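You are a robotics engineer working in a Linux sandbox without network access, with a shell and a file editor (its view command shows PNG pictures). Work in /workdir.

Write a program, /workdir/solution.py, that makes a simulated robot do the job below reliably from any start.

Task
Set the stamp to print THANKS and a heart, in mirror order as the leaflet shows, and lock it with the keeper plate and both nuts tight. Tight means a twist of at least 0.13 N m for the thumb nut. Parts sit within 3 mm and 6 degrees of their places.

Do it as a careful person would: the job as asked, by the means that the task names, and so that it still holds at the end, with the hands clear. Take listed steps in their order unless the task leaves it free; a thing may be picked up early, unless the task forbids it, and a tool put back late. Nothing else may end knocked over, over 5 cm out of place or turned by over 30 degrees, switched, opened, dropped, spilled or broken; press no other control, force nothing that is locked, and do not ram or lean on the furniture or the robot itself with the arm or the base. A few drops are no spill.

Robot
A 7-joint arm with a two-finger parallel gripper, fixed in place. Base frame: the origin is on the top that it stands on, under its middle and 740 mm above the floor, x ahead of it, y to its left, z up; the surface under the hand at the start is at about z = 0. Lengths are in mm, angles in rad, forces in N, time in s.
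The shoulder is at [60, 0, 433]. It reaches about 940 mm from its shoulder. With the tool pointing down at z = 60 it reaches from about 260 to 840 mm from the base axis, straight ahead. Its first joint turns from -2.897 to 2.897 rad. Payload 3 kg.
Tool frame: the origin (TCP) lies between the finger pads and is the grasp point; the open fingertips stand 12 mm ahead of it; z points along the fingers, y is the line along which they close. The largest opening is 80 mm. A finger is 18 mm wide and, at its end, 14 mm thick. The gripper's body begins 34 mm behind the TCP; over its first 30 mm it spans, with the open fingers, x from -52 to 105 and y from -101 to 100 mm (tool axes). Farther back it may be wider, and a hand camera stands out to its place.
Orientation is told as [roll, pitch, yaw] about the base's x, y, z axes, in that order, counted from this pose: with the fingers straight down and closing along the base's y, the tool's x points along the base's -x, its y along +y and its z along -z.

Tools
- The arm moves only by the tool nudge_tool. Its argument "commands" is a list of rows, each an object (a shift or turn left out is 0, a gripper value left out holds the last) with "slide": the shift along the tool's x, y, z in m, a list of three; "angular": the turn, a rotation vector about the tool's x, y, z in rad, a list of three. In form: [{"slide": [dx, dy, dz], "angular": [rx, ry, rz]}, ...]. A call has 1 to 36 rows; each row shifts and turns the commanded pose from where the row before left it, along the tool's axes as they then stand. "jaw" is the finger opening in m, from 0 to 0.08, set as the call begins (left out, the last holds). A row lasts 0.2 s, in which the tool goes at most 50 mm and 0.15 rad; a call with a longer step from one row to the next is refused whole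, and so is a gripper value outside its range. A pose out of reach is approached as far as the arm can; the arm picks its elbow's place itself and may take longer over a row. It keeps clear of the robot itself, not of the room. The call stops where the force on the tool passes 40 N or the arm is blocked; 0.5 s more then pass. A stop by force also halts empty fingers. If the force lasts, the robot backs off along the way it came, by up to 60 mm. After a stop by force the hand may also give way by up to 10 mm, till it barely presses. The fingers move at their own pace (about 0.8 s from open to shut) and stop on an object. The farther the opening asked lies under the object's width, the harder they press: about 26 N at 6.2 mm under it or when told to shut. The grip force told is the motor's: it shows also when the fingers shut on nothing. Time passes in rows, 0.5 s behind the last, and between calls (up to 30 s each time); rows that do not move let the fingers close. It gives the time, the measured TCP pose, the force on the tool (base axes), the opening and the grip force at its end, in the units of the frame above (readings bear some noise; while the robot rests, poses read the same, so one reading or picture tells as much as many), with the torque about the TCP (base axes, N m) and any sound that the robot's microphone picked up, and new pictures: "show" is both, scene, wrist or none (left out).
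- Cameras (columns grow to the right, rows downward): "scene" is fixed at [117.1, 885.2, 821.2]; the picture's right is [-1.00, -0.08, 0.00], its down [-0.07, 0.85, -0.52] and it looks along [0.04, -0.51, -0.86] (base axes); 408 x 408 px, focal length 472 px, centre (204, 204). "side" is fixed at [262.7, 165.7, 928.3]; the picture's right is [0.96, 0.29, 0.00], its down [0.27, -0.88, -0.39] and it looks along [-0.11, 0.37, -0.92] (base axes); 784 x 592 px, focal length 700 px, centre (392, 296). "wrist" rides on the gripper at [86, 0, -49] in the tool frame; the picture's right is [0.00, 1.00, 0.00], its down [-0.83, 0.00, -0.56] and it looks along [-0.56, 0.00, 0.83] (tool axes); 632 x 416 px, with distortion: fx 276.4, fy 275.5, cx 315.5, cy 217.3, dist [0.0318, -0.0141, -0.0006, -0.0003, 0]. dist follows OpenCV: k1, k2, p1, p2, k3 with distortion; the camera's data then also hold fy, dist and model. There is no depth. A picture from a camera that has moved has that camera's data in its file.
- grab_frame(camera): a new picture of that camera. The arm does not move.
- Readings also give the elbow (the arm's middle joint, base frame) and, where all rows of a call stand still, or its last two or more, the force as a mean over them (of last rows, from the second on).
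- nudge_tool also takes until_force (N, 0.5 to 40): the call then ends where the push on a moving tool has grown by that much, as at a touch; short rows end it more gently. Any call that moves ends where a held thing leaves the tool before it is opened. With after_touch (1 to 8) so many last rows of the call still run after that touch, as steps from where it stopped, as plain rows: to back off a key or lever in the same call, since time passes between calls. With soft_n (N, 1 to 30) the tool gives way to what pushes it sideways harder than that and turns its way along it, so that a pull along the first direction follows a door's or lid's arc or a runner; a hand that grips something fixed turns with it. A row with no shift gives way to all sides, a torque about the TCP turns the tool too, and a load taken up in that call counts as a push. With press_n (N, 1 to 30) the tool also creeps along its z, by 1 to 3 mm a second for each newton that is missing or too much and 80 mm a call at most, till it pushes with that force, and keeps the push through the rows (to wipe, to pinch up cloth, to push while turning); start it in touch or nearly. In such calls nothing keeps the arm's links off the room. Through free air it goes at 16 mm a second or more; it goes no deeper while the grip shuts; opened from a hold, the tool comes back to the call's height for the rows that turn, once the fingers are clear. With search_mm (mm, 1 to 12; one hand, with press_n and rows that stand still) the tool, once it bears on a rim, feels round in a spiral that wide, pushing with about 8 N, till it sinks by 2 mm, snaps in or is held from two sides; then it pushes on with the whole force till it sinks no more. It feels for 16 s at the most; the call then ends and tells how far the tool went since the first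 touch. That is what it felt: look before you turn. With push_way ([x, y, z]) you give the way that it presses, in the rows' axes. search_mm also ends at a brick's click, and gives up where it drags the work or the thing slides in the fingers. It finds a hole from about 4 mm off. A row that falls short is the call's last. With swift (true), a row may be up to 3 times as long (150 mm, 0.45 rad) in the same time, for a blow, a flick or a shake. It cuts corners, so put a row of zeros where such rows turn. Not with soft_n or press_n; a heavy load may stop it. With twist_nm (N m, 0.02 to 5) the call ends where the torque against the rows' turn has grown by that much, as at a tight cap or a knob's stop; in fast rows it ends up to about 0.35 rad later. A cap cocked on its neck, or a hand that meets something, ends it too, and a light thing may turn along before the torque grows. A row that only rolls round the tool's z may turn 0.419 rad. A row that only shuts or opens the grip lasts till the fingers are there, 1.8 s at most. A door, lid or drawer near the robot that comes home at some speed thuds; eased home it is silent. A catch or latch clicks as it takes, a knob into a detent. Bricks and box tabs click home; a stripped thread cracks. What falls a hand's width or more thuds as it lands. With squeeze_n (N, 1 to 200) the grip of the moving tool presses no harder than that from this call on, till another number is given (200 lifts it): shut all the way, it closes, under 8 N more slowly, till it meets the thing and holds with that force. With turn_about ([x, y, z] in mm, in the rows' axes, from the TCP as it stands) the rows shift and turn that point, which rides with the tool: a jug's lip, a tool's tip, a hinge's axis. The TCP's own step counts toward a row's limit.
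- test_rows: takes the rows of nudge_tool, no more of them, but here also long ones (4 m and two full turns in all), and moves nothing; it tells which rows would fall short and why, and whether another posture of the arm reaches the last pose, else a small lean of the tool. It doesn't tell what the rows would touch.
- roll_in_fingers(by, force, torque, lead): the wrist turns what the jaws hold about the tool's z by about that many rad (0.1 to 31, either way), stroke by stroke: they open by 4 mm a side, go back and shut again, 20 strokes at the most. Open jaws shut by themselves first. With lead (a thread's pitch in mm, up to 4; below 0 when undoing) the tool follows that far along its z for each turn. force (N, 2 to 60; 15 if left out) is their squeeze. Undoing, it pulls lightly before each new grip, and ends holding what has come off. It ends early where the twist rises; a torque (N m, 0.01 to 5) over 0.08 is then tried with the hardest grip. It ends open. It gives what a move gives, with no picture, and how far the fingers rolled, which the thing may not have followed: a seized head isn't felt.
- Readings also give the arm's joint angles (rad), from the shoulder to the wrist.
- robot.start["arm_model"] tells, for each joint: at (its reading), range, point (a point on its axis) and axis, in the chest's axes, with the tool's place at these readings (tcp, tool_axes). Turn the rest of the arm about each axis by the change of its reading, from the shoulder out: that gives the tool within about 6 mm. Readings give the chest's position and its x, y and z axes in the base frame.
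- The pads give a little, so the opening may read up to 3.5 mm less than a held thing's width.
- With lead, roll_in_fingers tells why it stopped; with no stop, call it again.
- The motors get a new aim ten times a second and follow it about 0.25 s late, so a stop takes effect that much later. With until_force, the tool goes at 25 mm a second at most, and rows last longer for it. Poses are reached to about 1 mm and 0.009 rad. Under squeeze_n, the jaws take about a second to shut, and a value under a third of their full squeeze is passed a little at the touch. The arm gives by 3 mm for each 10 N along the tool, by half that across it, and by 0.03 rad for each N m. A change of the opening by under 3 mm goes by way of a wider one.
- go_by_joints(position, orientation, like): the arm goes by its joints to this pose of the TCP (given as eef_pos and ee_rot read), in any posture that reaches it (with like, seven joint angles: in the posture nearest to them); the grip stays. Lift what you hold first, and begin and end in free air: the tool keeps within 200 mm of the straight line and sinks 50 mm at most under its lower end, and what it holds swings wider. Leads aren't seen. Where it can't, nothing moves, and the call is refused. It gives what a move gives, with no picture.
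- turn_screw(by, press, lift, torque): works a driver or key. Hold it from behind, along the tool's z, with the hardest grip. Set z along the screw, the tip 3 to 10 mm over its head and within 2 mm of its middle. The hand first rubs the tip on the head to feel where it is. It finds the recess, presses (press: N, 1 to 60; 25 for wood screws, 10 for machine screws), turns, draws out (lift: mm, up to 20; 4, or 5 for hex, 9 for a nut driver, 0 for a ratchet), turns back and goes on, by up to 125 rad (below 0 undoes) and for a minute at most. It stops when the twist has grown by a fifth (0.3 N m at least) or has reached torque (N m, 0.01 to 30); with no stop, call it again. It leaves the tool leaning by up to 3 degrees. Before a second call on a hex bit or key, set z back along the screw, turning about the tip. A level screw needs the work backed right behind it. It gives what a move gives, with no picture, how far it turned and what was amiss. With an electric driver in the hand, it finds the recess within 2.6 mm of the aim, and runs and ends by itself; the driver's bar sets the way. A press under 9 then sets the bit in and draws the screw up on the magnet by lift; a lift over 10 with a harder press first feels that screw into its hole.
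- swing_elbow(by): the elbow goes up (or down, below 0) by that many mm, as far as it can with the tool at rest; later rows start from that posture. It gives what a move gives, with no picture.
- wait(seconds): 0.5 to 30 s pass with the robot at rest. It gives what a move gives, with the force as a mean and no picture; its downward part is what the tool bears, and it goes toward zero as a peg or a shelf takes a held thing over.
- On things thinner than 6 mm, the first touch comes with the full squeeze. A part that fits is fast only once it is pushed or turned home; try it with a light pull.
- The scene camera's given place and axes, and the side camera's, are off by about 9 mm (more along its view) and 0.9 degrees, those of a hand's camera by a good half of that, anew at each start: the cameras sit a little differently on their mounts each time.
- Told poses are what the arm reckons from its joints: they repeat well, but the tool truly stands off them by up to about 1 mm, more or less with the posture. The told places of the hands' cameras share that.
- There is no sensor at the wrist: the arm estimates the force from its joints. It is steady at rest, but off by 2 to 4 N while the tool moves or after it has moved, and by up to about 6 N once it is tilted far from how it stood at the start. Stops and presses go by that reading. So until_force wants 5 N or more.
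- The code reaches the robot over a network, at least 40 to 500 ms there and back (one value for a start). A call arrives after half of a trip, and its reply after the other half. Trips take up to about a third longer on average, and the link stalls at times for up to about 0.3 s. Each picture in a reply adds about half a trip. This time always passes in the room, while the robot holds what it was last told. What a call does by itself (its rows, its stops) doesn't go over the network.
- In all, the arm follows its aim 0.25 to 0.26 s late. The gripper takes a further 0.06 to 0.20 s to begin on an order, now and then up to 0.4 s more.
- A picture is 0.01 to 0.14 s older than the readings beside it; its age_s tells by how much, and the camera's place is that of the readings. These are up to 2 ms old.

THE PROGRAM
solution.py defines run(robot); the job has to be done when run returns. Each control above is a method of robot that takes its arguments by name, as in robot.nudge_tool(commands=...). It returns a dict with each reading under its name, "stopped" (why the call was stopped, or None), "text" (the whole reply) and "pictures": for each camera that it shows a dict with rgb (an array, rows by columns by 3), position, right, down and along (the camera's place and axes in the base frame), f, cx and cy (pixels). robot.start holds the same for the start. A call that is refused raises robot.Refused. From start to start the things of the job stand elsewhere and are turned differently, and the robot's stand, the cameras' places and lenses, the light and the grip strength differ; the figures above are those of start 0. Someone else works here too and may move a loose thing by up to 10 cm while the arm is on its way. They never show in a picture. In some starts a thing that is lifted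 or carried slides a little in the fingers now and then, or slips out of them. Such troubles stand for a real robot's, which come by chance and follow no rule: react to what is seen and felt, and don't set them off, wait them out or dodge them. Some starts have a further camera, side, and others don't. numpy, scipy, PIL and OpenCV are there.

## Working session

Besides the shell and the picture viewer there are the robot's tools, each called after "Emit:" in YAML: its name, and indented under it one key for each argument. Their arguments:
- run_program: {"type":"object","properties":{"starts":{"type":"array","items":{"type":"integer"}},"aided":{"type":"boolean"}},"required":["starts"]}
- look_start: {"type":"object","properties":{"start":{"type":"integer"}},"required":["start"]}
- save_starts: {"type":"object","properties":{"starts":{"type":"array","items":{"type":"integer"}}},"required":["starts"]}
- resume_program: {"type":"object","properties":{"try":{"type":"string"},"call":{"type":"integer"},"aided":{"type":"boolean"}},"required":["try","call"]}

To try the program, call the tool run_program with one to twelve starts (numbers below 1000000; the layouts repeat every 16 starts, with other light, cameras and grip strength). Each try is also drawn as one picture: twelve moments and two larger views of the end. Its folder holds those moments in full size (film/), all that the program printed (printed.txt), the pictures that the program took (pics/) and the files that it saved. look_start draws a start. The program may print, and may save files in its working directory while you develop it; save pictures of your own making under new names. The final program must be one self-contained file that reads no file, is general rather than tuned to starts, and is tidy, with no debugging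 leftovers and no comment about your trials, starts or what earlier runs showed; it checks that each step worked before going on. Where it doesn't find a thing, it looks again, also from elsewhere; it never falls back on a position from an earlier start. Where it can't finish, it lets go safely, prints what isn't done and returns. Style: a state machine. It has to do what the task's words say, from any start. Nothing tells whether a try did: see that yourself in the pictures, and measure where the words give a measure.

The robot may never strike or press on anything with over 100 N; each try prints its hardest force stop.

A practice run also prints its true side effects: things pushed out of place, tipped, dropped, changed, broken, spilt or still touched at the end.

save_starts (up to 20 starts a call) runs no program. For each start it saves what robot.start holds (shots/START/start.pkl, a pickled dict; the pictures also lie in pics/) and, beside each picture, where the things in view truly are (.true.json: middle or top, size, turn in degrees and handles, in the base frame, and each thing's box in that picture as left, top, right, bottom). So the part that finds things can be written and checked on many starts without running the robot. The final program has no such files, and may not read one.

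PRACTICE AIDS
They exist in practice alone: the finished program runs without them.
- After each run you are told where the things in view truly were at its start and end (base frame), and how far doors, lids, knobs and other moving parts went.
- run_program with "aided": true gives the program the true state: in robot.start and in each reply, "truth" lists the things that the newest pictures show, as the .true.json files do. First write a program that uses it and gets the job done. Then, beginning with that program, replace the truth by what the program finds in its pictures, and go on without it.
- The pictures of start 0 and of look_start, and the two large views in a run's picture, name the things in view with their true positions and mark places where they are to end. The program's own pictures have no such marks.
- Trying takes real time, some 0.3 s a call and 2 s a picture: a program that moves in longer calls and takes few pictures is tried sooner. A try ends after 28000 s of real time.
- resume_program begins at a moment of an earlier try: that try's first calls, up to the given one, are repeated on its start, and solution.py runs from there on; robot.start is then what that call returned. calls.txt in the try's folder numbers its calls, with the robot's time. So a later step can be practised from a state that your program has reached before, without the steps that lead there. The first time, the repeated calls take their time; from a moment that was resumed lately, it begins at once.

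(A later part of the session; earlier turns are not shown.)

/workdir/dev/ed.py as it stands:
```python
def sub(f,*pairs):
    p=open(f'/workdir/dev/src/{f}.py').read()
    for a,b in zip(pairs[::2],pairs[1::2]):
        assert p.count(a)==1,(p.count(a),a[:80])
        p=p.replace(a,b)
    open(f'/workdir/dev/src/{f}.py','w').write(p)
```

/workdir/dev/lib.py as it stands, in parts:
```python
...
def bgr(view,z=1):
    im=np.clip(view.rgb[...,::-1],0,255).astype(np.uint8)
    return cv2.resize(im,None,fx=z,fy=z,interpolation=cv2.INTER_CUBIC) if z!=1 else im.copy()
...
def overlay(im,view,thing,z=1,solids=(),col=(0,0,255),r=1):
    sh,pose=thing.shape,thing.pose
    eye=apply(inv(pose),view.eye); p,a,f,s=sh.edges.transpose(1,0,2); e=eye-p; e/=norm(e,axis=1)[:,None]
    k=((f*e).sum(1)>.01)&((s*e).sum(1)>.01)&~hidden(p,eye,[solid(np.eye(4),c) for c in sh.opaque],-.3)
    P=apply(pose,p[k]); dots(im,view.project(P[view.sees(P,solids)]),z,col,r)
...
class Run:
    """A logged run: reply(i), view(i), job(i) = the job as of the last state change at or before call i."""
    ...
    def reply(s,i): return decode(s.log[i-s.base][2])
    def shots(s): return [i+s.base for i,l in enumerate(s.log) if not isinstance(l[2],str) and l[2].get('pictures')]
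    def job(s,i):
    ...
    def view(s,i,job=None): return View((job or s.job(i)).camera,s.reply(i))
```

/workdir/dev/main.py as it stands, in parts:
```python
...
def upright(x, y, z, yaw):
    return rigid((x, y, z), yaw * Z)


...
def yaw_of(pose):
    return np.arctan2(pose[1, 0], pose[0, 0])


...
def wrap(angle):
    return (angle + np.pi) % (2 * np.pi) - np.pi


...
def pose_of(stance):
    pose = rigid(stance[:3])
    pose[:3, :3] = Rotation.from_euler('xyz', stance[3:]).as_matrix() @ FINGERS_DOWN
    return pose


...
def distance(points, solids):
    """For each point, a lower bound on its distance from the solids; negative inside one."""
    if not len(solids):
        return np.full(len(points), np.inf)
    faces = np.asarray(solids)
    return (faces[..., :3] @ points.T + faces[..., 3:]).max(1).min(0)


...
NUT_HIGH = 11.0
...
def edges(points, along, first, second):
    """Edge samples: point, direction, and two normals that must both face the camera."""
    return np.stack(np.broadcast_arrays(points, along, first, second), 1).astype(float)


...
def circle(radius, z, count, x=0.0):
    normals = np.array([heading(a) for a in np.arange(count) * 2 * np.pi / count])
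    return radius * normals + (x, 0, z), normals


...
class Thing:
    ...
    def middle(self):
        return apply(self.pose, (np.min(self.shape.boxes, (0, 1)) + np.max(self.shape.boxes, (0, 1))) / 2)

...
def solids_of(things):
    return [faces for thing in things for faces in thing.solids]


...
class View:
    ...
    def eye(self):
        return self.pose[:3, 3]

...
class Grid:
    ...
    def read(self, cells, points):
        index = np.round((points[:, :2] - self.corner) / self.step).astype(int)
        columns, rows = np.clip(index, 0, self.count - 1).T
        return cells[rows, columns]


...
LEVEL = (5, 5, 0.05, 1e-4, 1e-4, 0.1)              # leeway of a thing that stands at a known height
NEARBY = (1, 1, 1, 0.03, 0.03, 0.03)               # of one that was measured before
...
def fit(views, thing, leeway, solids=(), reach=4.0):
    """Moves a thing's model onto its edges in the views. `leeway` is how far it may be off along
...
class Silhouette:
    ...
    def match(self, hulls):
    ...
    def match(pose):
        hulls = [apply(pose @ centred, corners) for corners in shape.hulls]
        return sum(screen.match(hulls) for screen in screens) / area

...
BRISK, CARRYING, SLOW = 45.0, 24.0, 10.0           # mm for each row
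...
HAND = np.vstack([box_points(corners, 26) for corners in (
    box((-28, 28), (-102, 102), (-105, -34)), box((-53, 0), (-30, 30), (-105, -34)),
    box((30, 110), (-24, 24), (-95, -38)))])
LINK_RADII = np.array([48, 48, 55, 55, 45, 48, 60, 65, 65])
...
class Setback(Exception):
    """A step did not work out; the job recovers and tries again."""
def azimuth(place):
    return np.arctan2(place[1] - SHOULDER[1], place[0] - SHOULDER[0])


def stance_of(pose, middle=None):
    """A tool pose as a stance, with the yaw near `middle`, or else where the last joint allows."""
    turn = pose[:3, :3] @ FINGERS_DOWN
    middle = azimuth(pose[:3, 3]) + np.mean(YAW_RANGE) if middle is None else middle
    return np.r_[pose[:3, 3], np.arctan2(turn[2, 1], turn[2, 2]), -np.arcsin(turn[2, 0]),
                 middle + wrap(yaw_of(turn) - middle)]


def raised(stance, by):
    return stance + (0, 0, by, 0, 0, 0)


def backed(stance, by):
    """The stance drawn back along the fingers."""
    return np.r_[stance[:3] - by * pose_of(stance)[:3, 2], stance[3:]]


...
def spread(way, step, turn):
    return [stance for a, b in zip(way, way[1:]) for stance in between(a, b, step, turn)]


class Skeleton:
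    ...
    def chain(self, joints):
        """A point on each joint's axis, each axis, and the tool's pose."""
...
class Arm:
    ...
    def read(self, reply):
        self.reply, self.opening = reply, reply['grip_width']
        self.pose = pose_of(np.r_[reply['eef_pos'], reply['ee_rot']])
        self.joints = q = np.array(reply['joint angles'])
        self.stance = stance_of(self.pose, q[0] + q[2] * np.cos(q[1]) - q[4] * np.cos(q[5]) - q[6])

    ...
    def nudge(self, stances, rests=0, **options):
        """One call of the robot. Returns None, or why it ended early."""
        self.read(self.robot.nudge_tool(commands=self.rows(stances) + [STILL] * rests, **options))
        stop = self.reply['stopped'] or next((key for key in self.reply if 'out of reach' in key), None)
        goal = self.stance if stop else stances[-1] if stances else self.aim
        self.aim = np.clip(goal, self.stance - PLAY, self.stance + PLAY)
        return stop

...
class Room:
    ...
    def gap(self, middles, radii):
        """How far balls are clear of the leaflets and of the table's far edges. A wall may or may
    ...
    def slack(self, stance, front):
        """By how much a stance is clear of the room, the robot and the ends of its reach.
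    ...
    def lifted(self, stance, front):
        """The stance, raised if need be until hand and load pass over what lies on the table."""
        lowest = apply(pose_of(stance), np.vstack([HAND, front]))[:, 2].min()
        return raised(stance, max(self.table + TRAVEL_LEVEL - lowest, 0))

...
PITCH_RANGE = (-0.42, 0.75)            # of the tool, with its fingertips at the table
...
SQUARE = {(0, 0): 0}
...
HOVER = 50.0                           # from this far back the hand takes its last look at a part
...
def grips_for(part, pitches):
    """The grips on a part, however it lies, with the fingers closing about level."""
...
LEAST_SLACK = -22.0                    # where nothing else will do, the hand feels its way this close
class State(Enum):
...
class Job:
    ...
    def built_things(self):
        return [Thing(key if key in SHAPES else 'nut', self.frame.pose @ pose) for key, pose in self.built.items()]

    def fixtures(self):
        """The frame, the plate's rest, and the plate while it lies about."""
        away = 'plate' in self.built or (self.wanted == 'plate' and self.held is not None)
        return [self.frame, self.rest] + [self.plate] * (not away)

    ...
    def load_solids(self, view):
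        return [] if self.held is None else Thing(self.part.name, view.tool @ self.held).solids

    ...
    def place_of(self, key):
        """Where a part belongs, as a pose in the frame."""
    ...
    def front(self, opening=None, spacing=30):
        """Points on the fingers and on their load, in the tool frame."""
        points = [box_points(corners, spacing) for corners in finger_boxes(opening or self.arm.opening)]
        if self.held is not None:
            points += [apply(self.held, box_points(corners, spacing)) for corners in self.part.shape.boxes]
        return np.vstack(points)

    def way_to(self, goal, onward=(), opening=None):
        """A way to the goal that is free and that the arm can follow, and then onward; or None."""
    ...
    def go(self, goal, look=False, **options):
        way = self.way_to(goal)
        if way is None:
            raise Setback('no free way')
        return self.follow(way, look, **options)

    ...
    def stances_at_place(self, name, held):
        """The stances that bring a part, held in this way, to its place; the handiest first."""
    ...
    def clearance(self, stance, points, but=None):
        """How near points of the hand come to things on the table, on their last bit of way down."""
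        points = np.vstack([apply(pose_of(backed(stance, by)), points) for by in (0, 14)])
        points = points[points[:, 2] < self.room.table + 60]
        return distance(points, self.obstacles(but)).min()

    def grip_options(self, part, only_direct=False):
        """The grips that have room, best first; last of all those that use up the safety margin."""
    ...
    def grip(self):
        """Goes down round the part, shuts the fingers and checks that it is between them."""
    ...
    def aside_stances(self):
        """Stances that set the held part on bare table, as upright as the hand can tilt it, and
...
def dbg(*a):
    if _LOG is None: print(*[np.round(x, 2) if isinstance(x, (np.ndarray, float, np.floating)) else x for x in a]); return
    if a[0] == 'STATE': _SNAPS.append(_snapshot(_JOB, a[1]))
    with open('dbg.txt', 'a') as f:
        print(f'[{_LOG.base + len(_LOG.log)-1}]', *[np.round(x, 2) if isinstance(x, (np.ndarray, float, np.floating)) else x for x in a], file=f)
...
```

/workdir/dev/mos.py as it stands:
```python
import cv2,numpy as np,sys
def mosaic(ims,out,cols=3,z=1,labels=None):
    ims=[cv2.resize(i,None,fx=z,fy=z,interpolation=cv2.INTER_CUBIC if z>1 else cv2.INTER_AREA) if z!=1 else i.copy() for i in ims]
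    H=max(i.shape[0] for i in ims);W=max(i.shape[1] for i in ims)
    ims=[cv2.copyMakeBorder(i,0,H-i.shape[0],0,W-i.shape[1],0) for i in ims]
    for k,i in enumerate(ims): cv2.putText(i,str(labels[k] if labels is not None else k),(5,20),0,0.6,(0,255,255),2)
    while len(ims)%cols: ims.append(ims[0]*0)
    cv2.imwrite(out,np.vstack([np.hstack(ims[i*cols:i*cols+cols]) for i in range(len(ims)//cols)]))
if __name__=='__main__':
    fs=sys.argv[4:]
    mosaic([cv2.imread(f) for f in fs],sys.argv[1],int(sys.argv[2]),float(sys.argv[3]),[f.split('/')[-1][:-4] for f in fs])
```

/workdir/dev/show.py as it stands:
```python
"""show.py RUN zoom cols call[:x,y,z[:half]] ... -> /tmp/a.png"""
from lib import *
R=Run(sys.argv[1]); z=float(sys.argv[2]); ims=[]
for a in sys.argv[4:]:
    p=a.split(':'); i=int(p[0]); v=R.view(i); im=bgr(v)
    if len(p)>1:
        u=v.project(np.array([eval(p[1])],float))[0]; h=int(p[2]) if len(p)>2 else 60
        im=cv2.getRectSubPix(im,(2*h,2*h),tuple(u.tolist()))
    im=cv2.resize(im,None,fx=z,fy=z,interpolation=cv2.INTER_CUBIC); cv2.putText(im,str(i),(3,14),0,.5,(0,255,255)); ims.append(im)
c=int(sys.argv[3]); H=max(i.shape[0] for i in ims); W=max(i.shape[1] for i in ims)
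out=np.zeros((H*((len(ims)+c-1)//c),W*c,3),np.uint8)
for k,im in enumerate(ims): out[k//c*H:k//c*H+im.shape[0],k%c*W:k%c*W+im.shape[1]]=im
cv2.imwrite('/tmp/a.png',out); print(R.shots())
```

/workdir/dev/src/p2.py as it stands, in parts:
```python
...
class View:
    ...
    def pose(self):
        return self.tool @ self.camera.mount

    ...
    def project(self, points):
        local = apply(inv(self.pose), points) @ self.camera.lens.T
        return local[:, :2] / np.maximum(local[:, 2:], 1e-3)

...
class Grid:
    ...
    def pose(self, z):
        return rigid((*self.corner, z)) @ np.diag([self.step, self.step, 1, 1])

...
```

```bash
cd /workdir; grep -n -A24 'twist' runs/019_start7/dbg.txt | cut -c1-150 | tail -32; cd dev; python3 show.py 019_start7 1 2 243 245 247 225 >/dev/null
```

```text
326:[388]    twist -0.04 [0.11 0.3  0.18] [20.4 20.  20.  20.  20.  20.7 20.7 21.1 21.1 20.7 20.4 20.  20.  20.7 20.7 21.1 21.1 20.7 20.4 20.  20.  20
327-[389] STATE CHOOSE nut 691.5
328-[389] STATE APPROACH nut 691.5
329-[390]    grip [ 93.14 613.98  14.45   0.05   0.     2.27] False 10.7 24.7 30.64 1 -18.84
330-[391]    measure nut [ 97.21 617.39  10.21] 40.03 87.37 0.0
331-[391]    lumps [[447, 229], [98, 610]]
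332-[391] STATE APPROACH nut 693.7
333-[391] STATE SEARCH nut 693.7
334-[391] STATE EXAMINE nut 693.7
335-[393]    lumps [[447, 229], [96, 613]]
336-[393] STATE APPROACH nut 696.0
337-[393] STATE SEARCH nut 696.0
338-[393] STATE EXAMINE nut 696.0
339-[395]    lumps [[447, 229], [95, 613]]
340-[397]    measure nut [ 95.83 616.25   0.02] 0.0 0.0 0.69
341-[397]    lumps [[447, 229]]
342-[397] STATE APPROACH nut 702.2
343-[398]    grip [ 95.83 616.25  17.94   0.     0.75   4.71] False 20.4 37.4 12.67 3 -21.43
344-[399]    measure nut [ 95.43 615.12   0.02] -0.0 0.0 0.57
345-[399]    lumps [[447, 229], [94, 615]]
346-[399] STATE APPROACH nut 706.4
347-[399] STATE SEARCH nut 706.4
348-[399] STATE EXAMINE nut 706.4
349-[401]    lumps [[447, 229], [94, 615]]
350-[401] STATE APPROACH nut 709.9
```

View /tmp/a.png

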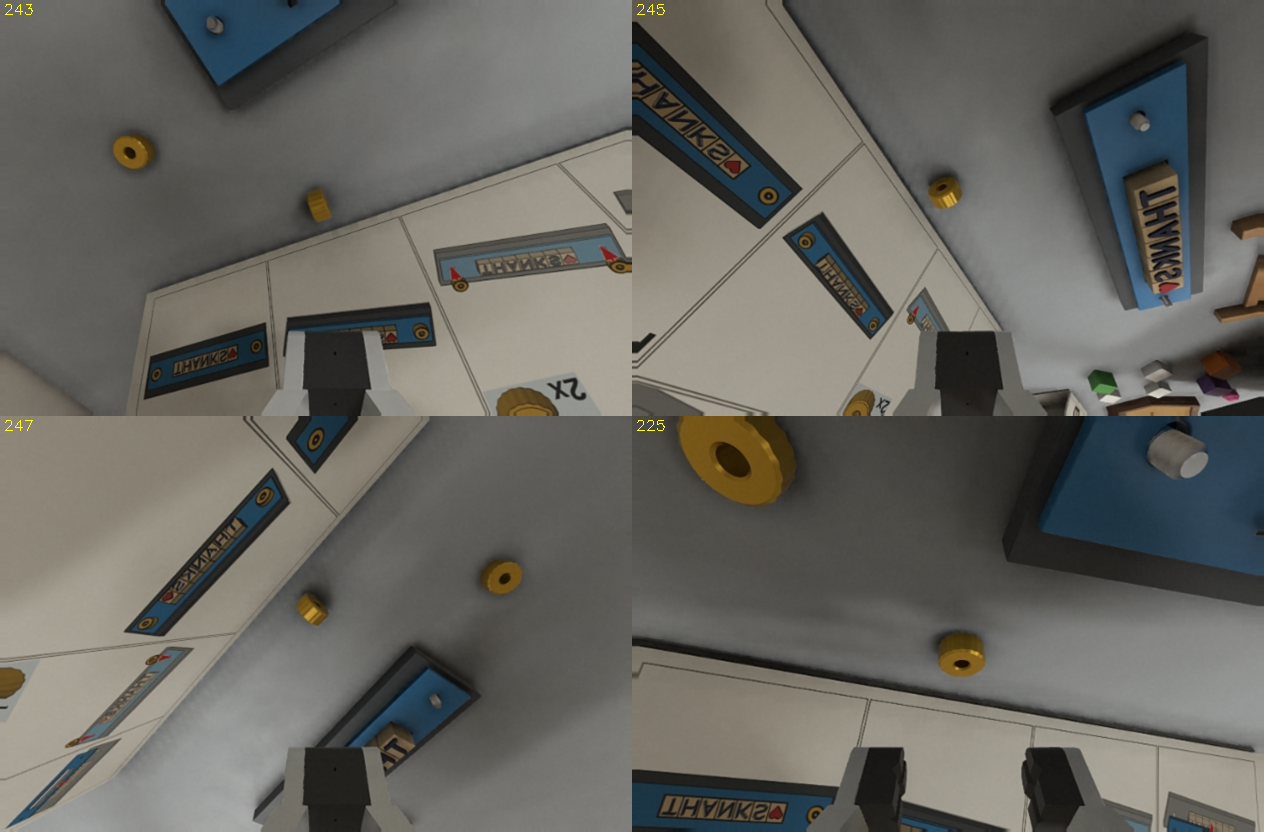

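```bash
cd /workdir/dev; cat > t29.py <<'E'
from lib import *
R=Run('019_start7'); j=R.job(389)
nut=[t for t in j.loose if t.name=='nut'][0]
print(nut.pose.round(2),[ (p[:2,3].round(),round(np.degrees(yaw_of(p))),round(l),round(r)) for p,l,r in j.room.leaflets])
print('dist',distance(nut.middle[None],j.room.solids))
ims=[]
for k in (391,395,397,399):
    v=R.view(k,j); im=bgr(v,2); overlay(im,v,nut,2)
    u=v.project(nut.middle[None])[0]*2
    ims.append(cv2.getRectSubPix(im,(400,400),tuple(u.tolist())))
cv2.imwrite('/tmp/a.png',np.hstack(ims))
rows=[]
for g in grips_for(nut,(0,0.25,-0.25,0.5,*PITCH_RANGE)):
    rows.append((j.room.slack(g.stance,j.front(g.opening)),g.cost,g.width,g.stance))
for r in sorted(rows,key=lambda r:-r[0])[:8]: print(np.round(r[:3],1),r[3])
E
python3 t29.py; sed -n '/^def fit/,/^def /p' src/p2.py
```

```text
[[  0.04  -0.64  -0.76  97.21]
 [  0.03   0.77  -0.64 617.39]
 [  1.    -0.     0.05  10.21]
 [  0.     0.     0.     1.  ]] [(array([-277.,  323.]), 41, 196, 647), (array([-267.,  272.]), 44, -417, 3)]
dist [22.51]
[-3.5 33.1 10.7] [ 93.23 614.06  17.08   0.05  -0.42   2.25]
[-3.5 33.1 10.7] [ 93.23 614.06  17.08   0.05  -0.42   2.25]
[-3.6 32.  10.7] [ 93.23 614.06  17.08   0.05  -0.42   2.25]
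[-3.6 32.  10.7] [ 93.23 614.06  17.08   0.05  -0.42   2.25]
[-3.7 32.5 10.7] [ 93.21 614.03  16.31   0.05  -0.25   2.26]
[-3.7 32.5 10.7] [ 93.21 614.03  16.31   0.05  -0.25   2.26]
[-3.8 31.4 10.7] [ 93.21 614.03  16.31   0.05  -0.25   2.26]
[-3.8 31.4 10.7] [ 93.21 614.03  16.31   0.05  -0.25   2.26]
def fit(views, thing, leeway, solids=(), reach=4.0):
    """Moves a thing's model onto its edges in the views. `leeway` is how far it may be off along
    and about its own axes, `reach` how many pixels the first search spans."""
    pose, stiffness = thing.pose, np.diag(1 / np.square(leeway))
    for reach in [r for r in (16, 12, 9, 7, 5, 4, 3) if r <= reach] + [2.5, 2, 1.5, 1.5]:
        offsets, slopes, counts = zip(*(edge_offsets(v, thing.shape, pose, solids, reach) for v in views))
        offsets, slopes = np.concatenate(offsets), np.vstack(slopes)
        moved, step, scale = twist_of(inv(thing.pose) @ pose), np.zeros(6), max(reach / 4, 0.35)
        for _ in range(4):
            weights = 1 / (1 + ((offsets - slopes @ step) / scale) ** 2) / (8 * scale ** 2)
            information = slopes.T @ (slopes * weights[:, None])
            step = np.linalg.solve(information + stiffness, slopes.T @ (weights * offsets) - stiffness @ moved)
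        pose = pose @ rigid(step[:3], step[3:])
    support = (np.abs(offsets - slopes @ step) < 0.9).sum() / max(sum(counts), 20)
    return Fit(pose, support, information)


class Silhouette:
    """The warm patch that a view shows near a point, on a small screen with 1 mm cells. A cell
    counts +1 in the patch, -1 outside it, and 0 where other things could be the cause."""

    HALF = 48

    def __init__(self, view, point, wooden, others):
        self.eye, self.turn = view.eye, view.pose[:3, :3]
        local = (point - self.eye) @ self.turn
        self.depth, self.corner = local[2], local[:2] - self.HALF
        cells = Grid(local, self.HALF, 1).points(self.depth)
        points, size = cells @ self.turn.T + self.eye, (2 * self.HALF + 1,) * 2
        rgb = cv2.remap(view.rgb, view.project(points).reshape(*size, 2).astype(np.float32), None, cv2.INTER_LINEAR)
        warm = warmth(np.log(rgb + 6) - view.camera.table_colour) > WARM
        beyond = self.eye + 2 * (points - self.eye)
        telling = view.sees(points, others, 2) & ~(warm.ravel() & hidden(beyond, self.eye, wooden, 2.5))
        telling = telling.reshape(size)
        patches = cv2.morphologyEx((warm & telling).astype(np.uint8), cv2.MORPH_OPEN, np.ones((2, 2)))
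        patch = np.zeros(size, np.uint8)
        for outline in cv2.findContours(patches, cv2.RETR_EXTERNAL, cv2.CHAIN_APPROX_NONE)[0]:
            if cv2.pointPolygonTest(outline, (self.HALF,) * 2, True) > -14:
                cv2.drawContours(patch, [outline], 0, 1, -1)
        ink = np.zeros(size, np.uint8)
        if patch.any():
            cv2.fillConvexPoly(ink, cv2.convexHull(cv2.findNonZero(patch)), 1)
            ink &= rgb[..., 0] < 0.7 * np.percentile(rgb[patch > 0, 0], 80)
        self.gain = np.where(patch | ink, 1, -1 * telling).astype(np.float32)
        self.area = (self.gain > 0).sum()
        self.ray = (points[self.gain.ravel() > 0].mean(0) if self.area else point) - self.eye

    def match(self, hulls):
        cover = np.zeros(self.gain.shape, np.float32)
        for corners in hulls:
            local = (corners - self.eye) @ self.turn
            cells = (local[:, :2] * self.depth / local[:, 2:] - self.corner) * 16
            cv2.fillConvexPoly(cover, cv2.convexHull(cells.astype(np.int32)), 1, cv2.LINE_8, 4)
        return np.vdot(cover, self.gain)


def find_pose(views, name, point, wooden, others):
```

View /tmp/a.png

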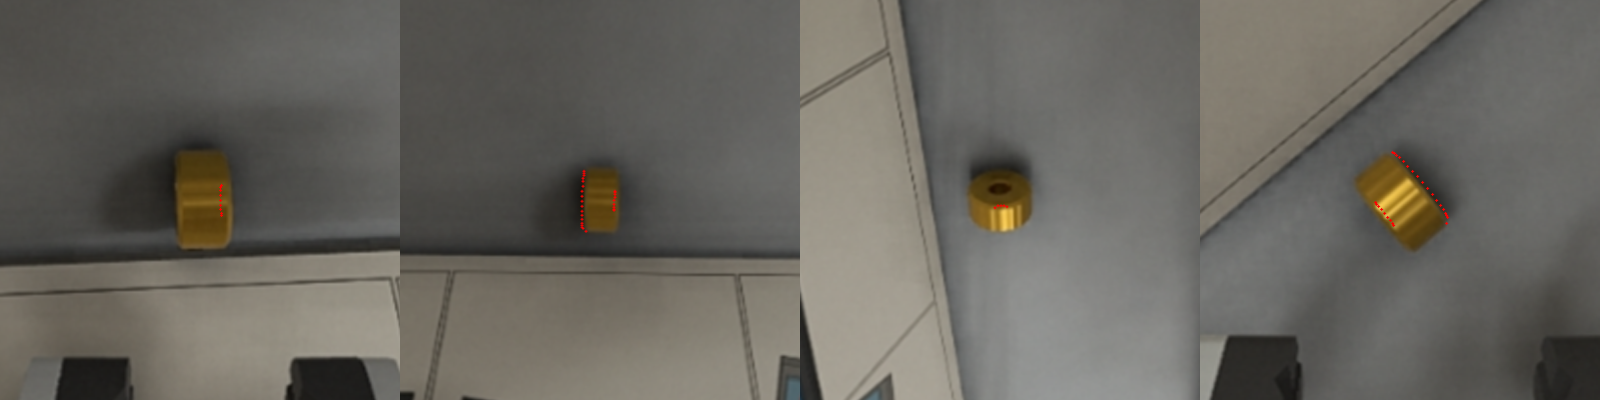

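```bash
cd /workdir/dev; sed -n '1,/^def fit/p' src/p2.py | tail -150; sed -n '/^def find_pose/,/^def /p' src/p2.py
```

```text
    return best


def glyph_templates():
    """For each turn of a block, on a 1 mm grid: its face, each glyph's shades with zero mean over
    the face, and weights for the bare wood that each glyph leaves."""
    yaws = np.arange(72) * np.pi / 36
    offsets = Grid((0, 0), 13, 1).points(0)
    inks = [cv2.GaussianBlur(draw_glyph(name) / 255, (0, 0), 7) for name in GLYPHS]
    faces, shades, bare = [], [], []
    for yaw in yaws:
        local = apply(upright(0, 0, 0, -yaw), offsets)[:, :2]
        columns, rows = np.clip(np.round(local * INK_SCALE) + INK_MIDDLE, 0, 2 * INK_MIDDLE).astype(int).T
        light = np.array([1 - ink[rows, columns] for ink in inks])
        faces.append((np.abs(local) < (8.4, 10.4)).all(1))
        shades.append((light - light[:, faces[-1]].mean(1, keepdims=True)) * faces[-1])
        bare.append((light > 0.9) * faces[-1])
    faces, shades, bare = (np.array(a, np.float32) for a in (faces, shades, bare))
    return yaws, faces, shades / norm(shades, axis=2, keepdims=True), bare / bare.sum(2, keepdims=True)


GLYPH_YAWS, GLYPH_FACES, GLYPH_SHADES, GLYPH_BARE = glyph_templates()


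def find_blocks(view, grid, z, solids):
    """Blocks that stand upright at the level z, on a 1 mm grid."""
    colours, seen = view.flatten(grid, z + GLYPH_LEVEL, solids)
    seen = cv2.erode(seen.astype(np.uint8), np.ones((13, 13)), borderValue=0) > 0
    wood = np.clip((warmth(colours) - 0.1) / 0.15, 0, 1)
    likely = seen & (cv2.blur(wood, (21, 21)) > 0.25) & (cv2.blur(wood, (91, 91)) < 0.6)
    rows, columns = np.nonzero(likely[13:-13, 13:-13])
    green_windows, wood_windows = (np.lib.stride_tricks.sliding_window_view(cells, (27, 27))
                                   for cells in (np.exp(colours[..., 1]), wood))
    scores = np.zeros((len(rows), len(GLYPHS)), np.float32)
    turns = np.zeros(scores.shape, int)
    for start in range(0, len(rows), 4000):
        some = slice(start, start + 4000)
        green, woody = (w[rows[some], columns[some]].reshape(-1, 27 * 27) for w in (green_windows, wood_windows))
        mean_square = (green @ GLYPH_FACES.T) ** 2 / GLYPH_FACES.sum(1)
        spread = np.sqrt(green ** 2 @ GLYPH_FACES.T - mean_square * (1 - 0.05 ** 2))
        match = np.tensordot(green, GLYPH_SHADES, (1, 2)) / spread[..., None]
        match *= np.minimum(np.tensordot(woody, GLYPH_BARE, (1, 2)) / 0.9, 1)
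        scores[some], turns[some] = match.max(1), match.argmax(1)
    rows, columns = rows + 13, columns + 13
    hue = cv2.blur(redness(colours), (15, 15))[rows, columns]
    brass = cv2.blur(warmth(colours), (15, 15))[rows, columns] > 0.62
    scores[(hue > 0.4) | brass, :-1] *= 0.6
    scores[hue < 0.3, -1] *= 0.6
    found, places = [], grid.place(rows, columns)
    while scores.max(initial=0) > 0.64:
        index, glyph = np.unravel_index(scores.argmax(), scores.shape)
        apart = norm(places - places[index], axis=1)
        pose = upright(*places[index], z, GLYPH_YAWS[turns[index, glyph]])
        found.append(Thing(GLYPHS[glyph], pose, dict(zip(GLYPHS, scores[apart < 4].max(0))),
                           norm(view.eye - pose[:3, 3])))
        scores[apart < 16] = 0
    return found


def find_nuts(view, grid, z, solids):
    """Nuts that lie flat at the level z, on a 1 mm grid: brass rings with a dark hole."""
    colours, seen = view.flatten(grid, z + NUT_HIGH, solids)
    radius = norm(Grid((0, 0), 22, 1).points(0), axis=1).reshape(45, 45)

    def mean(cells, inner, outer):
        ring = ((radius >= inner) & (radius <= outer)).astype(np.float32)
        return cv2.filter2D(cells.astype(np.float32), -1, ring / ring.sum())

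    yellow = warmth(colours) - 1.2 * np.maximum(redness(colours) - 0.25, 0)
    brass = np.clip((yellow - 0.45) / 0.35, 0, 1) * seen
    hole = mean(colours[..., 0], 5.5, 8.5) - mean(colours[..., 0], 0, 2.5)
    score = (mean(brass, 5, 9.5) - mean(brass, 17, 22)) * np.clip(0.5 + hole, 0, 1) + 0.05 * hole
    found = []
    while score.max() > 0.5:
        row, column = np.unravel_index(score.argmax(), score.shape)
        pose = upright(*grid.place(row, column), z, 0)
        found.append(Thing('nut', pose, {'nut': min(score.max(), 1.0)}, norm(view.eye - pose[:3, 3])))
        cv2.circle(score, (int(column), int(row)), 20, 0, -1)
    return found


def find_lumps(view, grid, z, solids):
    """Wooden or brass things of about a part's size that lie on the level z in any way."""
    colours, seen = view.flatten(grid, z, solids)
    warm = cv2.morphologyEx((warmth(colours) > WARM).astype(np.uint8), cv2.MORPH_CLOSE, np.ones((5, 5)))
    warm = cv2.morphologyEx(warm * seen, cv2.MORPH_OPEN, np.ones((6, 6)))
    found = []
    for (*_, width, height, area), (column, row) in list(zip(*cv2.connectedComponentsWithStats(warm)[2:]))[1:]:
        if area > 110 and max(width, height) < 90:
            place = view.eye + (np.r_[grid.place(row, column), z] - view.eye) * (1 - 12 / (view.eye[2] - z))
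            found.append(Thing('lump', upright(*place[:2], z, 0), seen_from=norm(view.eye - place)))
    return found


def edge_offsets(view, shape, pose, solids, reach):
    """How far, in pixels, the picture's edges lie from the shape's. Returns the offsets, their
    slopes for a small motion of the shape in its own frame, and the number of edges looked for."""
    to_camera = inv(view.pose) @ pose
    eye = inv(to_camera)[:3, 3]
    points, along, first, second = shape.edges.transpose(1, 0, 2)
    to_eye = (eye - points) / norm(eye - points, axis=1)[:, None]
    keep = ((first * to_eye).sum(1) > 0.01) & ((second * to_eye).sum(1) > 0.01)
    keep &= ~hidden(points, eye, [solid(np.eye(4), corners) for corners in shape.opaque], -0.3)
    keep[keep] = view.sees(apply(pose, points[keep]), solids)
    points, along = points[keep], along[keep]
    pixels = view.project(apply(pose, points))
    tangent = view.project(apply(pose, points + 0.1 * along)) - pixels
    tangent /= norm(tangent, axis=1)[:, None] + 1e-9
    normal = tangent[:, ::-1] * (-1, 1)

    apart = pixels[:, None] - pixels[None]
    across = np.abs((apart * normal[:, None]).sum(2))
    crowded = ((across > 0.7) & (across < 2.5) & (np.abs((apart * tangent[:, None]).sum(2)) < 6)
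               & (np.abs(tangent @ tangent.T) > 0.98)).any(1) & (reach < 2.5)
    points, pixels, tangent, normal = (a[~crowded] for a in (points, pixels, tangent, normal))
    if not len(points):
        return np.zeros(0), np.zeros((0, 6)), 0

    steps = np.arange(-reach - 1, reach + 1.01, 0.5)
    profile = 0
    for shift in (-1.2, 0, 1.2):
        probe = pixels[:, None] + steps[:, None] * normal[:, None] + shift * tangent[:, None]
        profile = profile + cv2.remap(view.rgb, probe.astype(np.float32), None, cv2.INTER_CUBIC) / 3
    slope = norm(profile[:, 2:] - profile[:, :-2], axis=2)
    before, peak, after = slope[:, :-2], slope[:, 1:-1], slope[:, 2:]
    merit = np.sqrt(peak) * np.exp(-0.5 * (steps[2:-2] / reach) ** 2) * (peak >= before) * (peak >= after)
    at = np.arange(len(points)), merit.argmax(1)
    offsets = steps[2:-2][at[1]] + 0.25 * (before[at] - after[at]) \
        / np.minimum(before[at] - 2 * peak[at] + after[at], -1e-6)
    found = (merit[at] > 0) & (peak[at] > 3)

    local = apply(to_camera, points)
    pull = normal * np.diag(view.camera.lens)[:2] / local[:, 2:]
    pull = np.c_[pull, -(pull * local[:, :2]).sum(1) / local[:, 2]] @ to_camera[:3, :3]
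    return offsets[found], np.c_[pull, np.cross(points, pull)][found], len(points)


@dataclass
class Fit:
    pose: np.ndarray
    support: float                     # the share of the edges looked for that were found in place
    information: np.ndarray


LEVEL = (5, 5, 0.05, 1e-4, 1e-4, 0.1)              # leeway of a thing that stands at a known height
NEARBY = (1, 1, 1, 0.03, 0.03, 0.03)               # of one that was measured before
FREE = (5, 5, 5, 0.1, 0.1, 0.1)


def fit(views, thing, leeway, solids=(), reach=4.0):
def find_pose(views, name, point, wooden, others):
    """The pose of a block or nut that lies near a point in any way: first by its silhouettes in
    the views, then by its edges. `wooden` and `others` are the solids of the known things."""
    shape = SHAPES[name]
    for _ in range(3):
        screens = [Silhouette(view, point, wooden, others) for view in views]
        across = [(np.eye(3) - np.outer(s.ray, s.ray) / (s.ray @ s.ray)) * (s.area > 40) for s in screens]
        point = np.linalg.solve(sum(across) + 0.01 * np.eye(3),
                                sum(a @ s.eye for a, s in zip(across, screens)) + 0.01 * point)
    centred = rigid(-shape.boxes[0].mean(0))
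    area = max(sum(screen.area for screen in screens), 300)

    def match(pose):
        hulls = [apply(pose @ centred, corners) for corners in shape.hulls]
        return sum(screen.match(hulls) for screen in screens) / area

    def climb(pose):
        score = match(pose)
        for size in (3, 3, 1.5, 1.5, 0.7):
            for step in size * np.vstack([np.eye(6), -np.eye(6)]):
                trial = pose @ rigid(step[:3], step[3:] / 14)
                score, pose = max((score, pose), (match(trial), trial), key=lambda pair: pair[0])
        return score, pose

    starts = [rigid(point, turn) for turn in Rotation.random(1200, random_state=0).as_rotvec()]
    peaks = sorted(map(climb, sorted(starts, key=match)[-60:]), key=lambda peak: -peak[0])
    fits = [fit(views, Thing(name, pose @ centred @ flip), FREE, wooden + others)
            for _, pose in peaks[:12] for flip in (np.eye(4), FLIP)]
    best = max(fits, key=lambda seen: seen.support + 2 * match(seen.pose @ inv(centred)))
    return best, match(best.pose @ inv(centred))


def calibrate(camera, views, things, solids):
```

```bash
cd /workdir/dev; cat > t30.py <<'E'
from lib import *
import re
# nut supports in logged runs with the present model
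for tag in sys.argv[1:]:
    R=Run(tag); out=[]
    for line in open(R.dir+'/dbg.txt'):
        m=re.match(r'\[(\d+)\]\s+measure nut \[(.*?)\] (\S+) (\S+) (\S+)',line)
        if m and float(m[5])>0.5 and float(m[4])==0:
            k=int(m[1]); j=R.job(k)
            if k not in R.shots(): continue
            if j.frame is None: continue
            t=Thing('nut',upright(*map(float,m[2].split()),0)); v=R.view(k,j)
            s=fit([v],t,LEVEL,solids_of(j.fixtures()+j.built_things())+j.load_solids(v))
            out.append((float(m[5]),s.support,norm(s.pose[:3,3]-t.place)))
    o=np.array(out); print(tag,len(o),'old',np.percentile(o[:,0],(0,10,50)),'new',np.percentile(o[:,1],(0,10,50)),'shift',o[:,2].max().round(2))
E
python3 - <<'E'
from ed import sub
sub('p1','''    """Rings round the nut, each with the slopes (outward, upward) of the faces that meet there."""
    rings = ((9.65, NUT_HIGH, (0, 1), (-1, -1)), (10.6, NUT_HIGH - 1, (1, 1), (-1, 0)),
             (10.6, 1, (1, 0), (-1, 1)), (9.65, 0, (1, -1), (0, 1)), (3.3, NUT_HIGH - 0.9, (-1, 1), (-1, 1)))
    lines = []
    for radius, z, *faces in rings:
        points, normals = circle(radius, z, round(3 * radius + 8))
        lines.append(edges(points, np.cross(Z, normals), *(out * normals + up * Z for out, up in faces)))
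''','''    """The nut's outline from any side: the rings of its chamfers, its flanks and its hole."""
    rings = ((9.65, 0), (10.6, 1), (10.6, NUT_HIGH - 1), (9.65, NUT_HIGH))
    slopes = ((0, -1), (1, -1), (1, 0), (1, 1), (0, 1))
    lines = []
    for side in (1, -1):
        for (radius, z), faces in zip(rings, itertools.pairwise(slopes)):
            points, normals = circle(radius, z, 38)
            below, above = (out * normals + up * Z for out, up in faces)
            lines.append(edges(points, np.cross(Z, normals), side * below, -side * above))
        for z in (3, NUT_HIGH / 2, NUT_HIGH - 3):
            points, normals = circle(10.6, z, 24)
            ahead = 0.15 * np.cross(Z, normals)
            lines.append(edges(points, Z, ahead + side * normals, ahead - side * normals) if side > 0 else
                         edges(points, Z, side * ahead + normals, side * ahead - normals))
        points, normals = circle(3.3, NUT_HIGH / 2 + side * 4.6, 18)
        lines.append(edges(points, np.cross(Z, normals), side * Z - normals, side * Z - normals))
''')
sub('p1','''            ahead = 0.15 * np.cross(Z, normals)
            lines.append(edges(points, Z, ahead + side * normals, ahead - side * normals) if side > 0 else
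                         edges(points, Z, side * ahead + normals, side * ahead - normals))
''','''            ahead = 0.15 * side * np.cross(Z, normals)
            lines.append(edges(points, Z, ahead + normals, ahead - normals))
''')
E
python3 t30.py 019_start1 019_start2 019_start4 019_start5 019_start7
cat >> t29.py <<'E'
for k in (391,393,395,397,399,401):
    v=R.view(k,j); a=fit([v],nut,NEARBY); b=fit([v],Thing('nut',upright(95.8,616.2,0,0)),LEVEL); print(k,'edge',a.support.round(2),'flat',b.support.round(2))
for g in itertools.islice(j.grip_options(nut),6): print(g.stance,g.cost,j.room.slack(g.stance,j.front(g.opening)))
for g in grips_for(nut,(-0.25,-0.42)):
    if j.room.slack(g.stance,j.front(g.opening))>-5: print(g.stance, j.clearance(g.stance,np.vstack([j.front(g.opening,5),HAND]),nut), j.room.slack(backed(g.stance,HOVER),j.front(g.opening)))
E
python3 t29.py | tail -n +14 | head -24
```

```text
019_start1 14 old [0.88 0.9  0.96] new [0.3  0.89 0.93] shift 0.62
019_start2 15 old [0.53 0.72 0.91] new [0.53 0.76 0.89] shift 0.23
019_start4 11 old [0.62 0.72 0.93] new [0.58 0.74 0.95] shift 0.29
019_start5 10 old [0.52 0.78 0.83] new [0.78 0.79 0.84] shift 2.67
019_start7 19 old [0.56 0.67 0.95] new [0.   0.36 0.9 ] shift 0.28
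391 edge 0.62 flat 0.46
393 edge 0.65 flat 0.52
395 edge 0.89 flat 0.46
397 edge 0.93 flat 0.59
399 edge 0.86 flat 0.5
401 edge 0.77 flat 0.69
[ 93.14 613.98  14.45   0.05   0.     2.27] 30.63764763357383 -18.83976705988141
[ 93.14 613.98  14.45   0.05  -0.     2.27] 30.63764763357383 -18.83976705988141
[ 93.14 613.98  14.45   0.05   0.     2.27] 31.737647633573832 -18.83976705988141
[ 93.14 613.98  14.45   0.05  -0.     2.27] 31.737647633573832 -18.83976705988141
[ 93.   613.86  10.43   0.05   0.     2.27] 31.702035097961296 -20.852270919480816
[ 93.   613.86  10.43   0.05  -0.     2.27] 31.702035097961296 -20.852270919480873
[ 93.21 614.03  16.31   0.05  -0.25   2.26] -0.2953175999434734 28.534526387392862
[ 93.21 614.03  16.31   0.05  -0.25   2.26] -0.2953175999434734 28.534526387392862
[ 93.23 614.06  17.08   0.05  -0.42   2.25] -6.909095088387932 31.237743886769994
[ 93.23 614.06  17.08   0.05  -0.42   2.25] -6.909095088387932 31.237743886769994
[ 93.21 614.03  16.31   0.05  -0.25   2.26] -0.29531759994353024 28.534526387392862
[ 93.21 614.03  16.31   0.05  -0.25   2.26] -0.29531759994353024 28.534526387392862
[ 93.23 614.06  17.08   0.05  -0.42   2.25] -6.909095088387948 31.237743886769994
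[ 93.23 614.06  17.08   0.05  -0.42   2.25] -6.909095088387948 31.237743886769994
```

View /tmp/a.png

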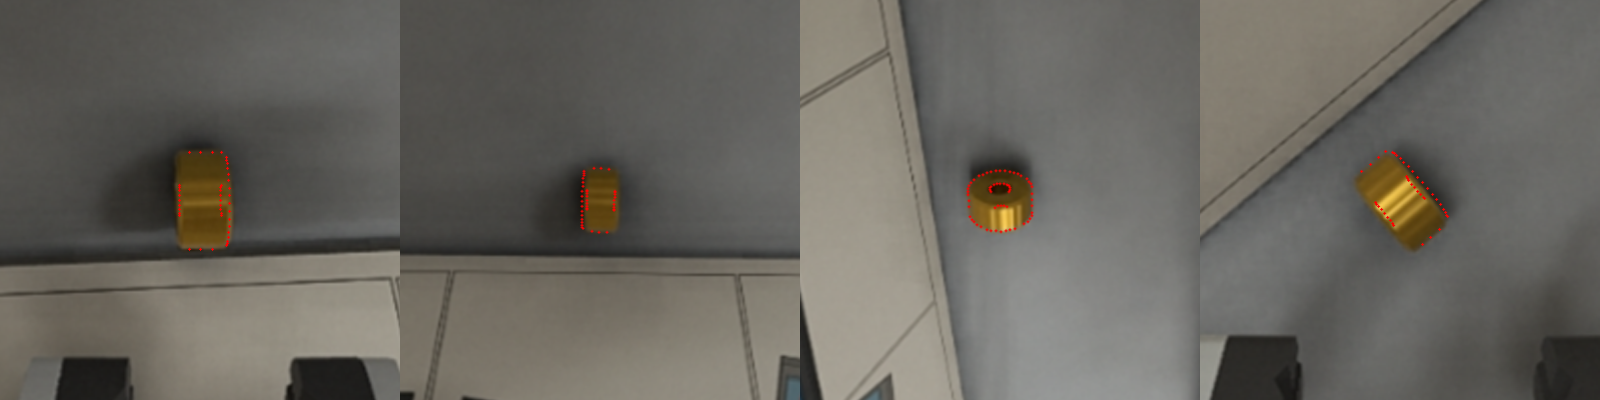

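```bash
cd /workdir/dev; python3 - <<'E'
from ed import sub
sub('p1','''    slopes = ((0, -1), (1, -1), (1, 0), (1, 1), (0, 1))
''','''    slopes = ((0, -9), (9, -9), (9, 0), (9, 9), (0, 9))
''','''side * Z - normals, side * Z - normals))''','''side * Z - normals, side * Z + normals / 4))''')
sub('p3','''    def foresee(self, joints, stances):
        """Follows stances by the least motion of the joints, as the arm does. Returns, for each,
        how far the joints are from their ends and the middles of balls that cover the links."""
        spares, balls = [], []
        for stance in stances:
            points, axes, tool = self.chain(joints)
            wrist, forearm, side = points[4], -axes[4], axes[5]
            balls.append([points[6] - 35 * axes[6], points[6] + 50 * axes[6], wrist, wrist + 75 * side,
                          wrist + 100 * forearm + 75 * side, wrist + 190 * forearm + 50 * side,
                          wrist + 280 * forearm, points[3] + 55 * axes[3], points[3] - 55 * axes[3]])
            spares.append(np.minimum(joints - self.ranges[:, 0], self.ranges[:, 1] - joints).min())
            goal = pose_of(stance)
            miss = np.r_[(goal - tool)[:3, 3] / 1000, cv2.Rodrigues(goal[:3, :3] @ tool[:3, :3].T)[0].ravel()]
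            slopes = np.c_[np.cross(axes, tool[:3, 3] - points) / 1000, axes]
            joints = joints + slopes @ np.linalg.solve(slopes.T @ slopes + 1e-5 * np.eye(6), miss)
        return np.array(spares), np.array(balls)
''','''    def balls(self, joints):
        """The middles of balls, of LINK_RADII, that cover the links."""
        points, axes, _ = self.chain(joints)
        wrist, forearm, side = points[4], -axes[4], axes[5]
        return np.array([points[6] - 35 * axes[6], points[6] + 50 * axes[6], wrist, wrist + 75 * side,
                         wrist + 100 * forearm + 75 * side, wrist + 190 * forearm + 50 * side,
                         wrist + 280 * forearm, points[3] + 55 * axes[3], points[3] - 55 * axes[3]])

    def foresee(self, joints, stances):
        """The joint angles that follow stances by the least motion, as the arm does."""
        path = [joints]
        for goal in map(pose_of, stances):
            points, axes, tool = self.chain(path[-1])
            miss = np.r_[(goal - tool)[:3, 3] / 1000, cv2.Rodrigues(goal[:3, :3] @ tool[:3, :3].T)[0].ravel()]
            slopes = np.c_[np.cross(axes, tool[:3, 3] - points) / 1000, axes]
            path.append(path[-1] + slopes @ np.linalg.solve(slopes.T @ slopes + 1e-5 * np.eye(6), miss))
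        return np.array(path)

    def is_free(self, path, room, floor):
        """Whether, along a path of joint angles, the joints stay in range and the links come no
        nearer to things than `floor`, or than they are at its start."""
        spares = np.minimum(path - self.ranges[:, 0], self.ranges[:, 1] - path).min(1)
        balls = np.array([self.balls(joints) for joints in path])
        return spares.min() > min(0.05, spares[0] - 0.01) \\
            and room.gap(balls, LINK_RADII) > min(floor, room.gap(balls[0], LINK_RADII)) - 3
''','''        """Whether the arm gets along a way with its joints in range and its links no nearer to
        things than `floor`, or than they are now."""
        spares, balls = self.skeleton.foresee(self.joints, spread([self.stance, *way, way[-1]], 22, 0.08))
        if spares.min() < min(0.05, spares[0] - 0.01):
            return False
        if room.gap(balls, LINK_RADII) < min(floor, room.gap(balls[0], LINK_RADII)) - 3:
            return False
''','''        """Whether the whole arm gets along a way."""
        path = self.skeleton.foresee(self.joints, spread([self.stance, *way], 22, 0.08))
        if not self.skeleton.is_free(path, room, floor):
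            return False
''','''        return not any('fall short' in key for key in verdict)
''','''        return not any('fall short' in key for key in verdict)

    def unwind(self, room, front):
        """Takes the arm by its joints into its plain posture, high over the table. Returns false
        if it is in that posture already, or if there is no room to get there."""
        if norm(self.joints[1:6] - PLAIN_POSTURE[1:6]) < 0.3:
            return False
        bearing, floor = azimuth(self.stance), min(room.slack(self.stance, front), 0) - 3
        for aside, turn in itertools.product((0, 0.3, -0.3, 0.6, -0.6), (0, 0.8, -0.8)):
            roll = np.clip(bearing - self.stance[5], -2.6, 1.1) + turn
            goal = PLAIN_POSTURE + (bearing + aside, 0, 0, 0, 0, 0, roll)
            path = np.linspace(self.joints, goal, 40)
            stances = [stance_of(self.skeleton.chain(joints)[2]) for joints in path]
            if self.skeleton.is_free(path, room, 0) and all(
                    room.slack(s, front) > floor and room.lifted(s, front)[2] < s[2] + 8 for s in stances):
                *place, roll, pitch, yaw = stances[-1].tolist()
                self.read(self.robot.go_by_joints(position=place, orientation=[roll, pitch, wrap(yaw)],
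                                                  like=goal.tolist()))
                self.aim = self.stance
                return True
        return False
''','''STILL = {'slide': [0, 0, 0]}
''','''STILL = {'slide': [0, 0, 0]}
PLAIN_POSTURE = np.array([0, -0.15, 0, 2.25, 0, 1.04, 0])
''')
sub('p4','''    'nut': ({3: 0}, {0: 0}, {17: 0, 8: 1.1}, SQUARE),
''','''    'nut': ({3: 0, 6: 1.5, 10: 1.5}, {0: 0}, {17: 0, 8: 1.1}, SQUARE),
''','''(0, 0.25, -0.25, 0.5, *PITCH_RANGE)):''','''(0, 0.25, -0.25, -0.12, 0.5, *PITCH_RANGE)):''',
'''    def follow(self, way, look=False, **options):''','''    def first_way(self, options, goals):
        """The first option that the arm has a way for, and that way; `goals` gives an option's
        arguments for `way_to`. Finding none, the arm unwinds and tries them once more."""
        for again, some in enumerate(itertools.tee(options)):
            if again and not self.unwind():
                break
            for option in some:
                way = self.way_to(*goals(option))
                if way is not None:
                    return option, way
        return None, None

    def lift(self):
        """Draws the hand back, and up over what lies on the table, as far as it will go."""
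        back = backed(self.arm.aim, 20)
        way = [self.arm.aim, back, self.room.lifted(back, self.front())]
        return self.arm.nudge(spread(way, CARRYING, 1), rests=1)

    def unwind(self):
        if self.room.lifted(self.arm.stance, self.front())[2] > self.arm.stance[2]:
            self.lift()
        unwound = self.arm.unwind(self.room, self.front())
        dbg('   unwind', unwound, self.arm.joints, self.arm.stance)
        if unwound and self.arm.reply['stopped']:
            raise Setback(self.arm.reply['stopped'])
        return unwound

    def follow(self, way, look=False, **options):''','''        way = self.way_to(goal)
        if way is None:
            raise Setback('no free way')
''','''        _, way = self.first_way([goal], lambda stance: [stance])
        if way is None:
            raise Setback('no free way')
''','''        for _, stance in sorted(options, key=lambda option: option[0])[:10]:
            way = self.way_to(stance)
            if way is not None:
                return self.follow(way, look=True)
        return None
''','''        _, way = self.first_way(sorted(options, key=lambda option: option[0])[:10], lambda option: option[1:])
        return way and self.follow(way, look=True)
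''','''        for grip in itertools.islice(self.grip_options(part), 40):
            way = self.way_to(backed(grip.stance, HOVER), [grip.stance], max(grip.opening, self.arm.opening))
            if way is not None:
                break
        else:
            raise Setback('no grip has room')
''','''        grip, way = self.first_way(
            itertools.islice(self.grip_options(part), 40),
            lambda grip: (backed(grip.stance, HOVER), [grip.stance], max(grip.opening, self.arm.opening)))
        if way is None:
            raise Setback('no grip has room')
''','''        for stance in itertools.islice(self.aside_stances(), 12):
            way = self.way_to(raised(stance, 45), [stance])
            if way is not None:
                break
        else:
            raise Setback('no free spot')
''','''        stance, way = self.first_way(itertools.islice(self.aside_stances(), 12),
                                     lambda stance: (raised(stance, 45), [stance, backed(stance, 70)]))
        if way is None:
            raise Setback('no free spot')
''','''        def stance_at(offset):
            pose = self.frame.pose @ self.place_of(name) @ upright(*offset, turn)
            return stance_of(pose @ inv(self.held), stance[5])

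        for stance in self.stances_at_place(name, self.held)[:4]:
            turn = yaw_of(inv(self.frame.pose) @ pose_of(stance) @ self.held)
            way = self.way_to(stance_at(lookout), [stance_at((*entry[:2], lookout[2])), stance])
            if way is not None:
                break
        else:
            raise Setback('no way for the hand to the frame')
        view = self.follow(way, look=True)
''','''        def shifted(stance, offset):
            return stance + np.r_[self.frame.pose[:3, :3] @ offset, 0, 0, 0]

        def stance_at(offset):
            pose = self.frame.pose @ self.place_of(name) @ upright(*offset, turn)
            return stance_of(pose @ inv(self.held), stance[5])

        stances = self.stances_at_place(name, self.held)[:4]
        stance, way = self.first_way(stances, lambda s: (shifted(s, lookout), [raised(s, lookout[2]), s]))
        if way is None:
            self.out_of_reach += stances
            raise Setback('no way for the hand to the frame')
        turn = np.pi / 6 * round(yaw_of(inv(self.frame.pose) @ pose_of(stance) @ self.held) * 6 / np.pi)
        view = self.follow(way, look=True)
''','''            if slack > LEAST_SLACK / 2:
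                swing''','''            if slack > LEAST_SLACK / 2 and all(abs(stance[5] - old[5]) > 0.2 for old in self.out_of_reach):
                swing''','''        self.failed_grips = []
        self.bites''','''        self.failed_grips = []
        self.out_of_reach = []         # stances at the part's place that the arm found no way to
        self.bites''','''        back = backed(self.arm.aim, 20)
        self.arm.nudge(spread([self.arm.aim, back, self.room.lifted(back, self.front())], CARRYING, 1), rests=1)
        if self.held is not None:''','''        self.lift()
        if self.held is not None:''')
E
python3 - <<'E'
import sys; sys.path.insert(0,'/workdir/dev')
from lib import *
R=Run('019_start0'); j=R.job(234)
for q in ([0,-0.15,0,2.25,0,1.04,0],[1,-0.15,0,2.25,0,1.04,0.3]):
    print(stance_of(j.arm.skeleton.chain(np.array(q))[2]), j.arm.skeleton.balls(np.array(q))[:,2])
E
python3 t30.py 019_start1 019_start7;  python3 t29.py | tail -n +14 | head -9
```

```text
[555.66   0.07 428.33  -0.    -0.     0.  ] [563.33 478.33 635.28 635.28 685.77 731.21 776.65 757.88 757.89]
[327.83 417.18 428.33   0.    -0.     0.7 ] [563.33 478.33 635.28 635.28 685.77 731.21 776.65 757.88 757.89]
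019_start1 14 old [0.88 0.9  0.96] new [0.3  0.88 0.95] shift 0.62
019_start7 19 old [0.56 0.67 0.95] new [0.   0.36 0.92] shift 0.28
391 edge 0.88 flat 0.44
393 edge 0.95 flat 0.52
395 edge 0.91 flat 0.47
397 edge 0.98 flat 0.7
399 edge 0.95 flat 0.5
401 edge 0.89 flat 0.69
[ 93.45 614.24  23.3    0.05  -0.25   2.26] 33.3506105965368 -0.2784504843644413
[ 93.45 614.24  23.3    0.05  -0.25   2.26] 33.3506105965368 -0.27845048436449815
[ 93.45 614.24  23.3    0.05  -0.25   2.26] 34.4506105965368 -0.21133156975713518
```

```bash
cd /workdir/dev; python3 - <<'E'
from ed import sub
sub('p4','''            if not named:
                return State.APPROACH
''','''            if not named and any(norm((lump.middle - part.middle)[:2]) < 25 for lump in self.lumps):
                self.failed_grips.append(grip.stance)
                self.spot = part.middle, 180
                return State.EXAMINE
            if not named:
                return State.APPROACH
''')
E
sed -i 's/^            out.append((float(m\[5\])/            if s.support<0.6: print(k,m[0],s.support,j.held is not None)\n&/' t30.py; python3 t30.py 019_start1 019_start7
```

```text
15 [15]    measure nut [503.37 345.11   0.5 ] -0.0 0.0 0.97 0.3 False
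019_start1 14 old [0.88 0.9  0.96] new [0.3  0.88 0.95] shift 0.62
15 [15]    measure nut [118.02 610.86   0.02] -0.0 0.0 1.0 0.0 False
15 [15]    measure nut [118.49 611.54   0.02] 0.0 0.0 1.0 0.0 False
245 [245]    measure nut [ 96.33 615.87   0.02] -0.0 0.0 0.56 0.5483870967741935 False
399 [399]    measure nut [ 95.43 615.12   0.02] -0.0 0.0 0.57 0.44642857142857145 False
019_start7 19 old [0.56 0.67 0.95] new [0.   0.36 0.92] shift 0.28
```

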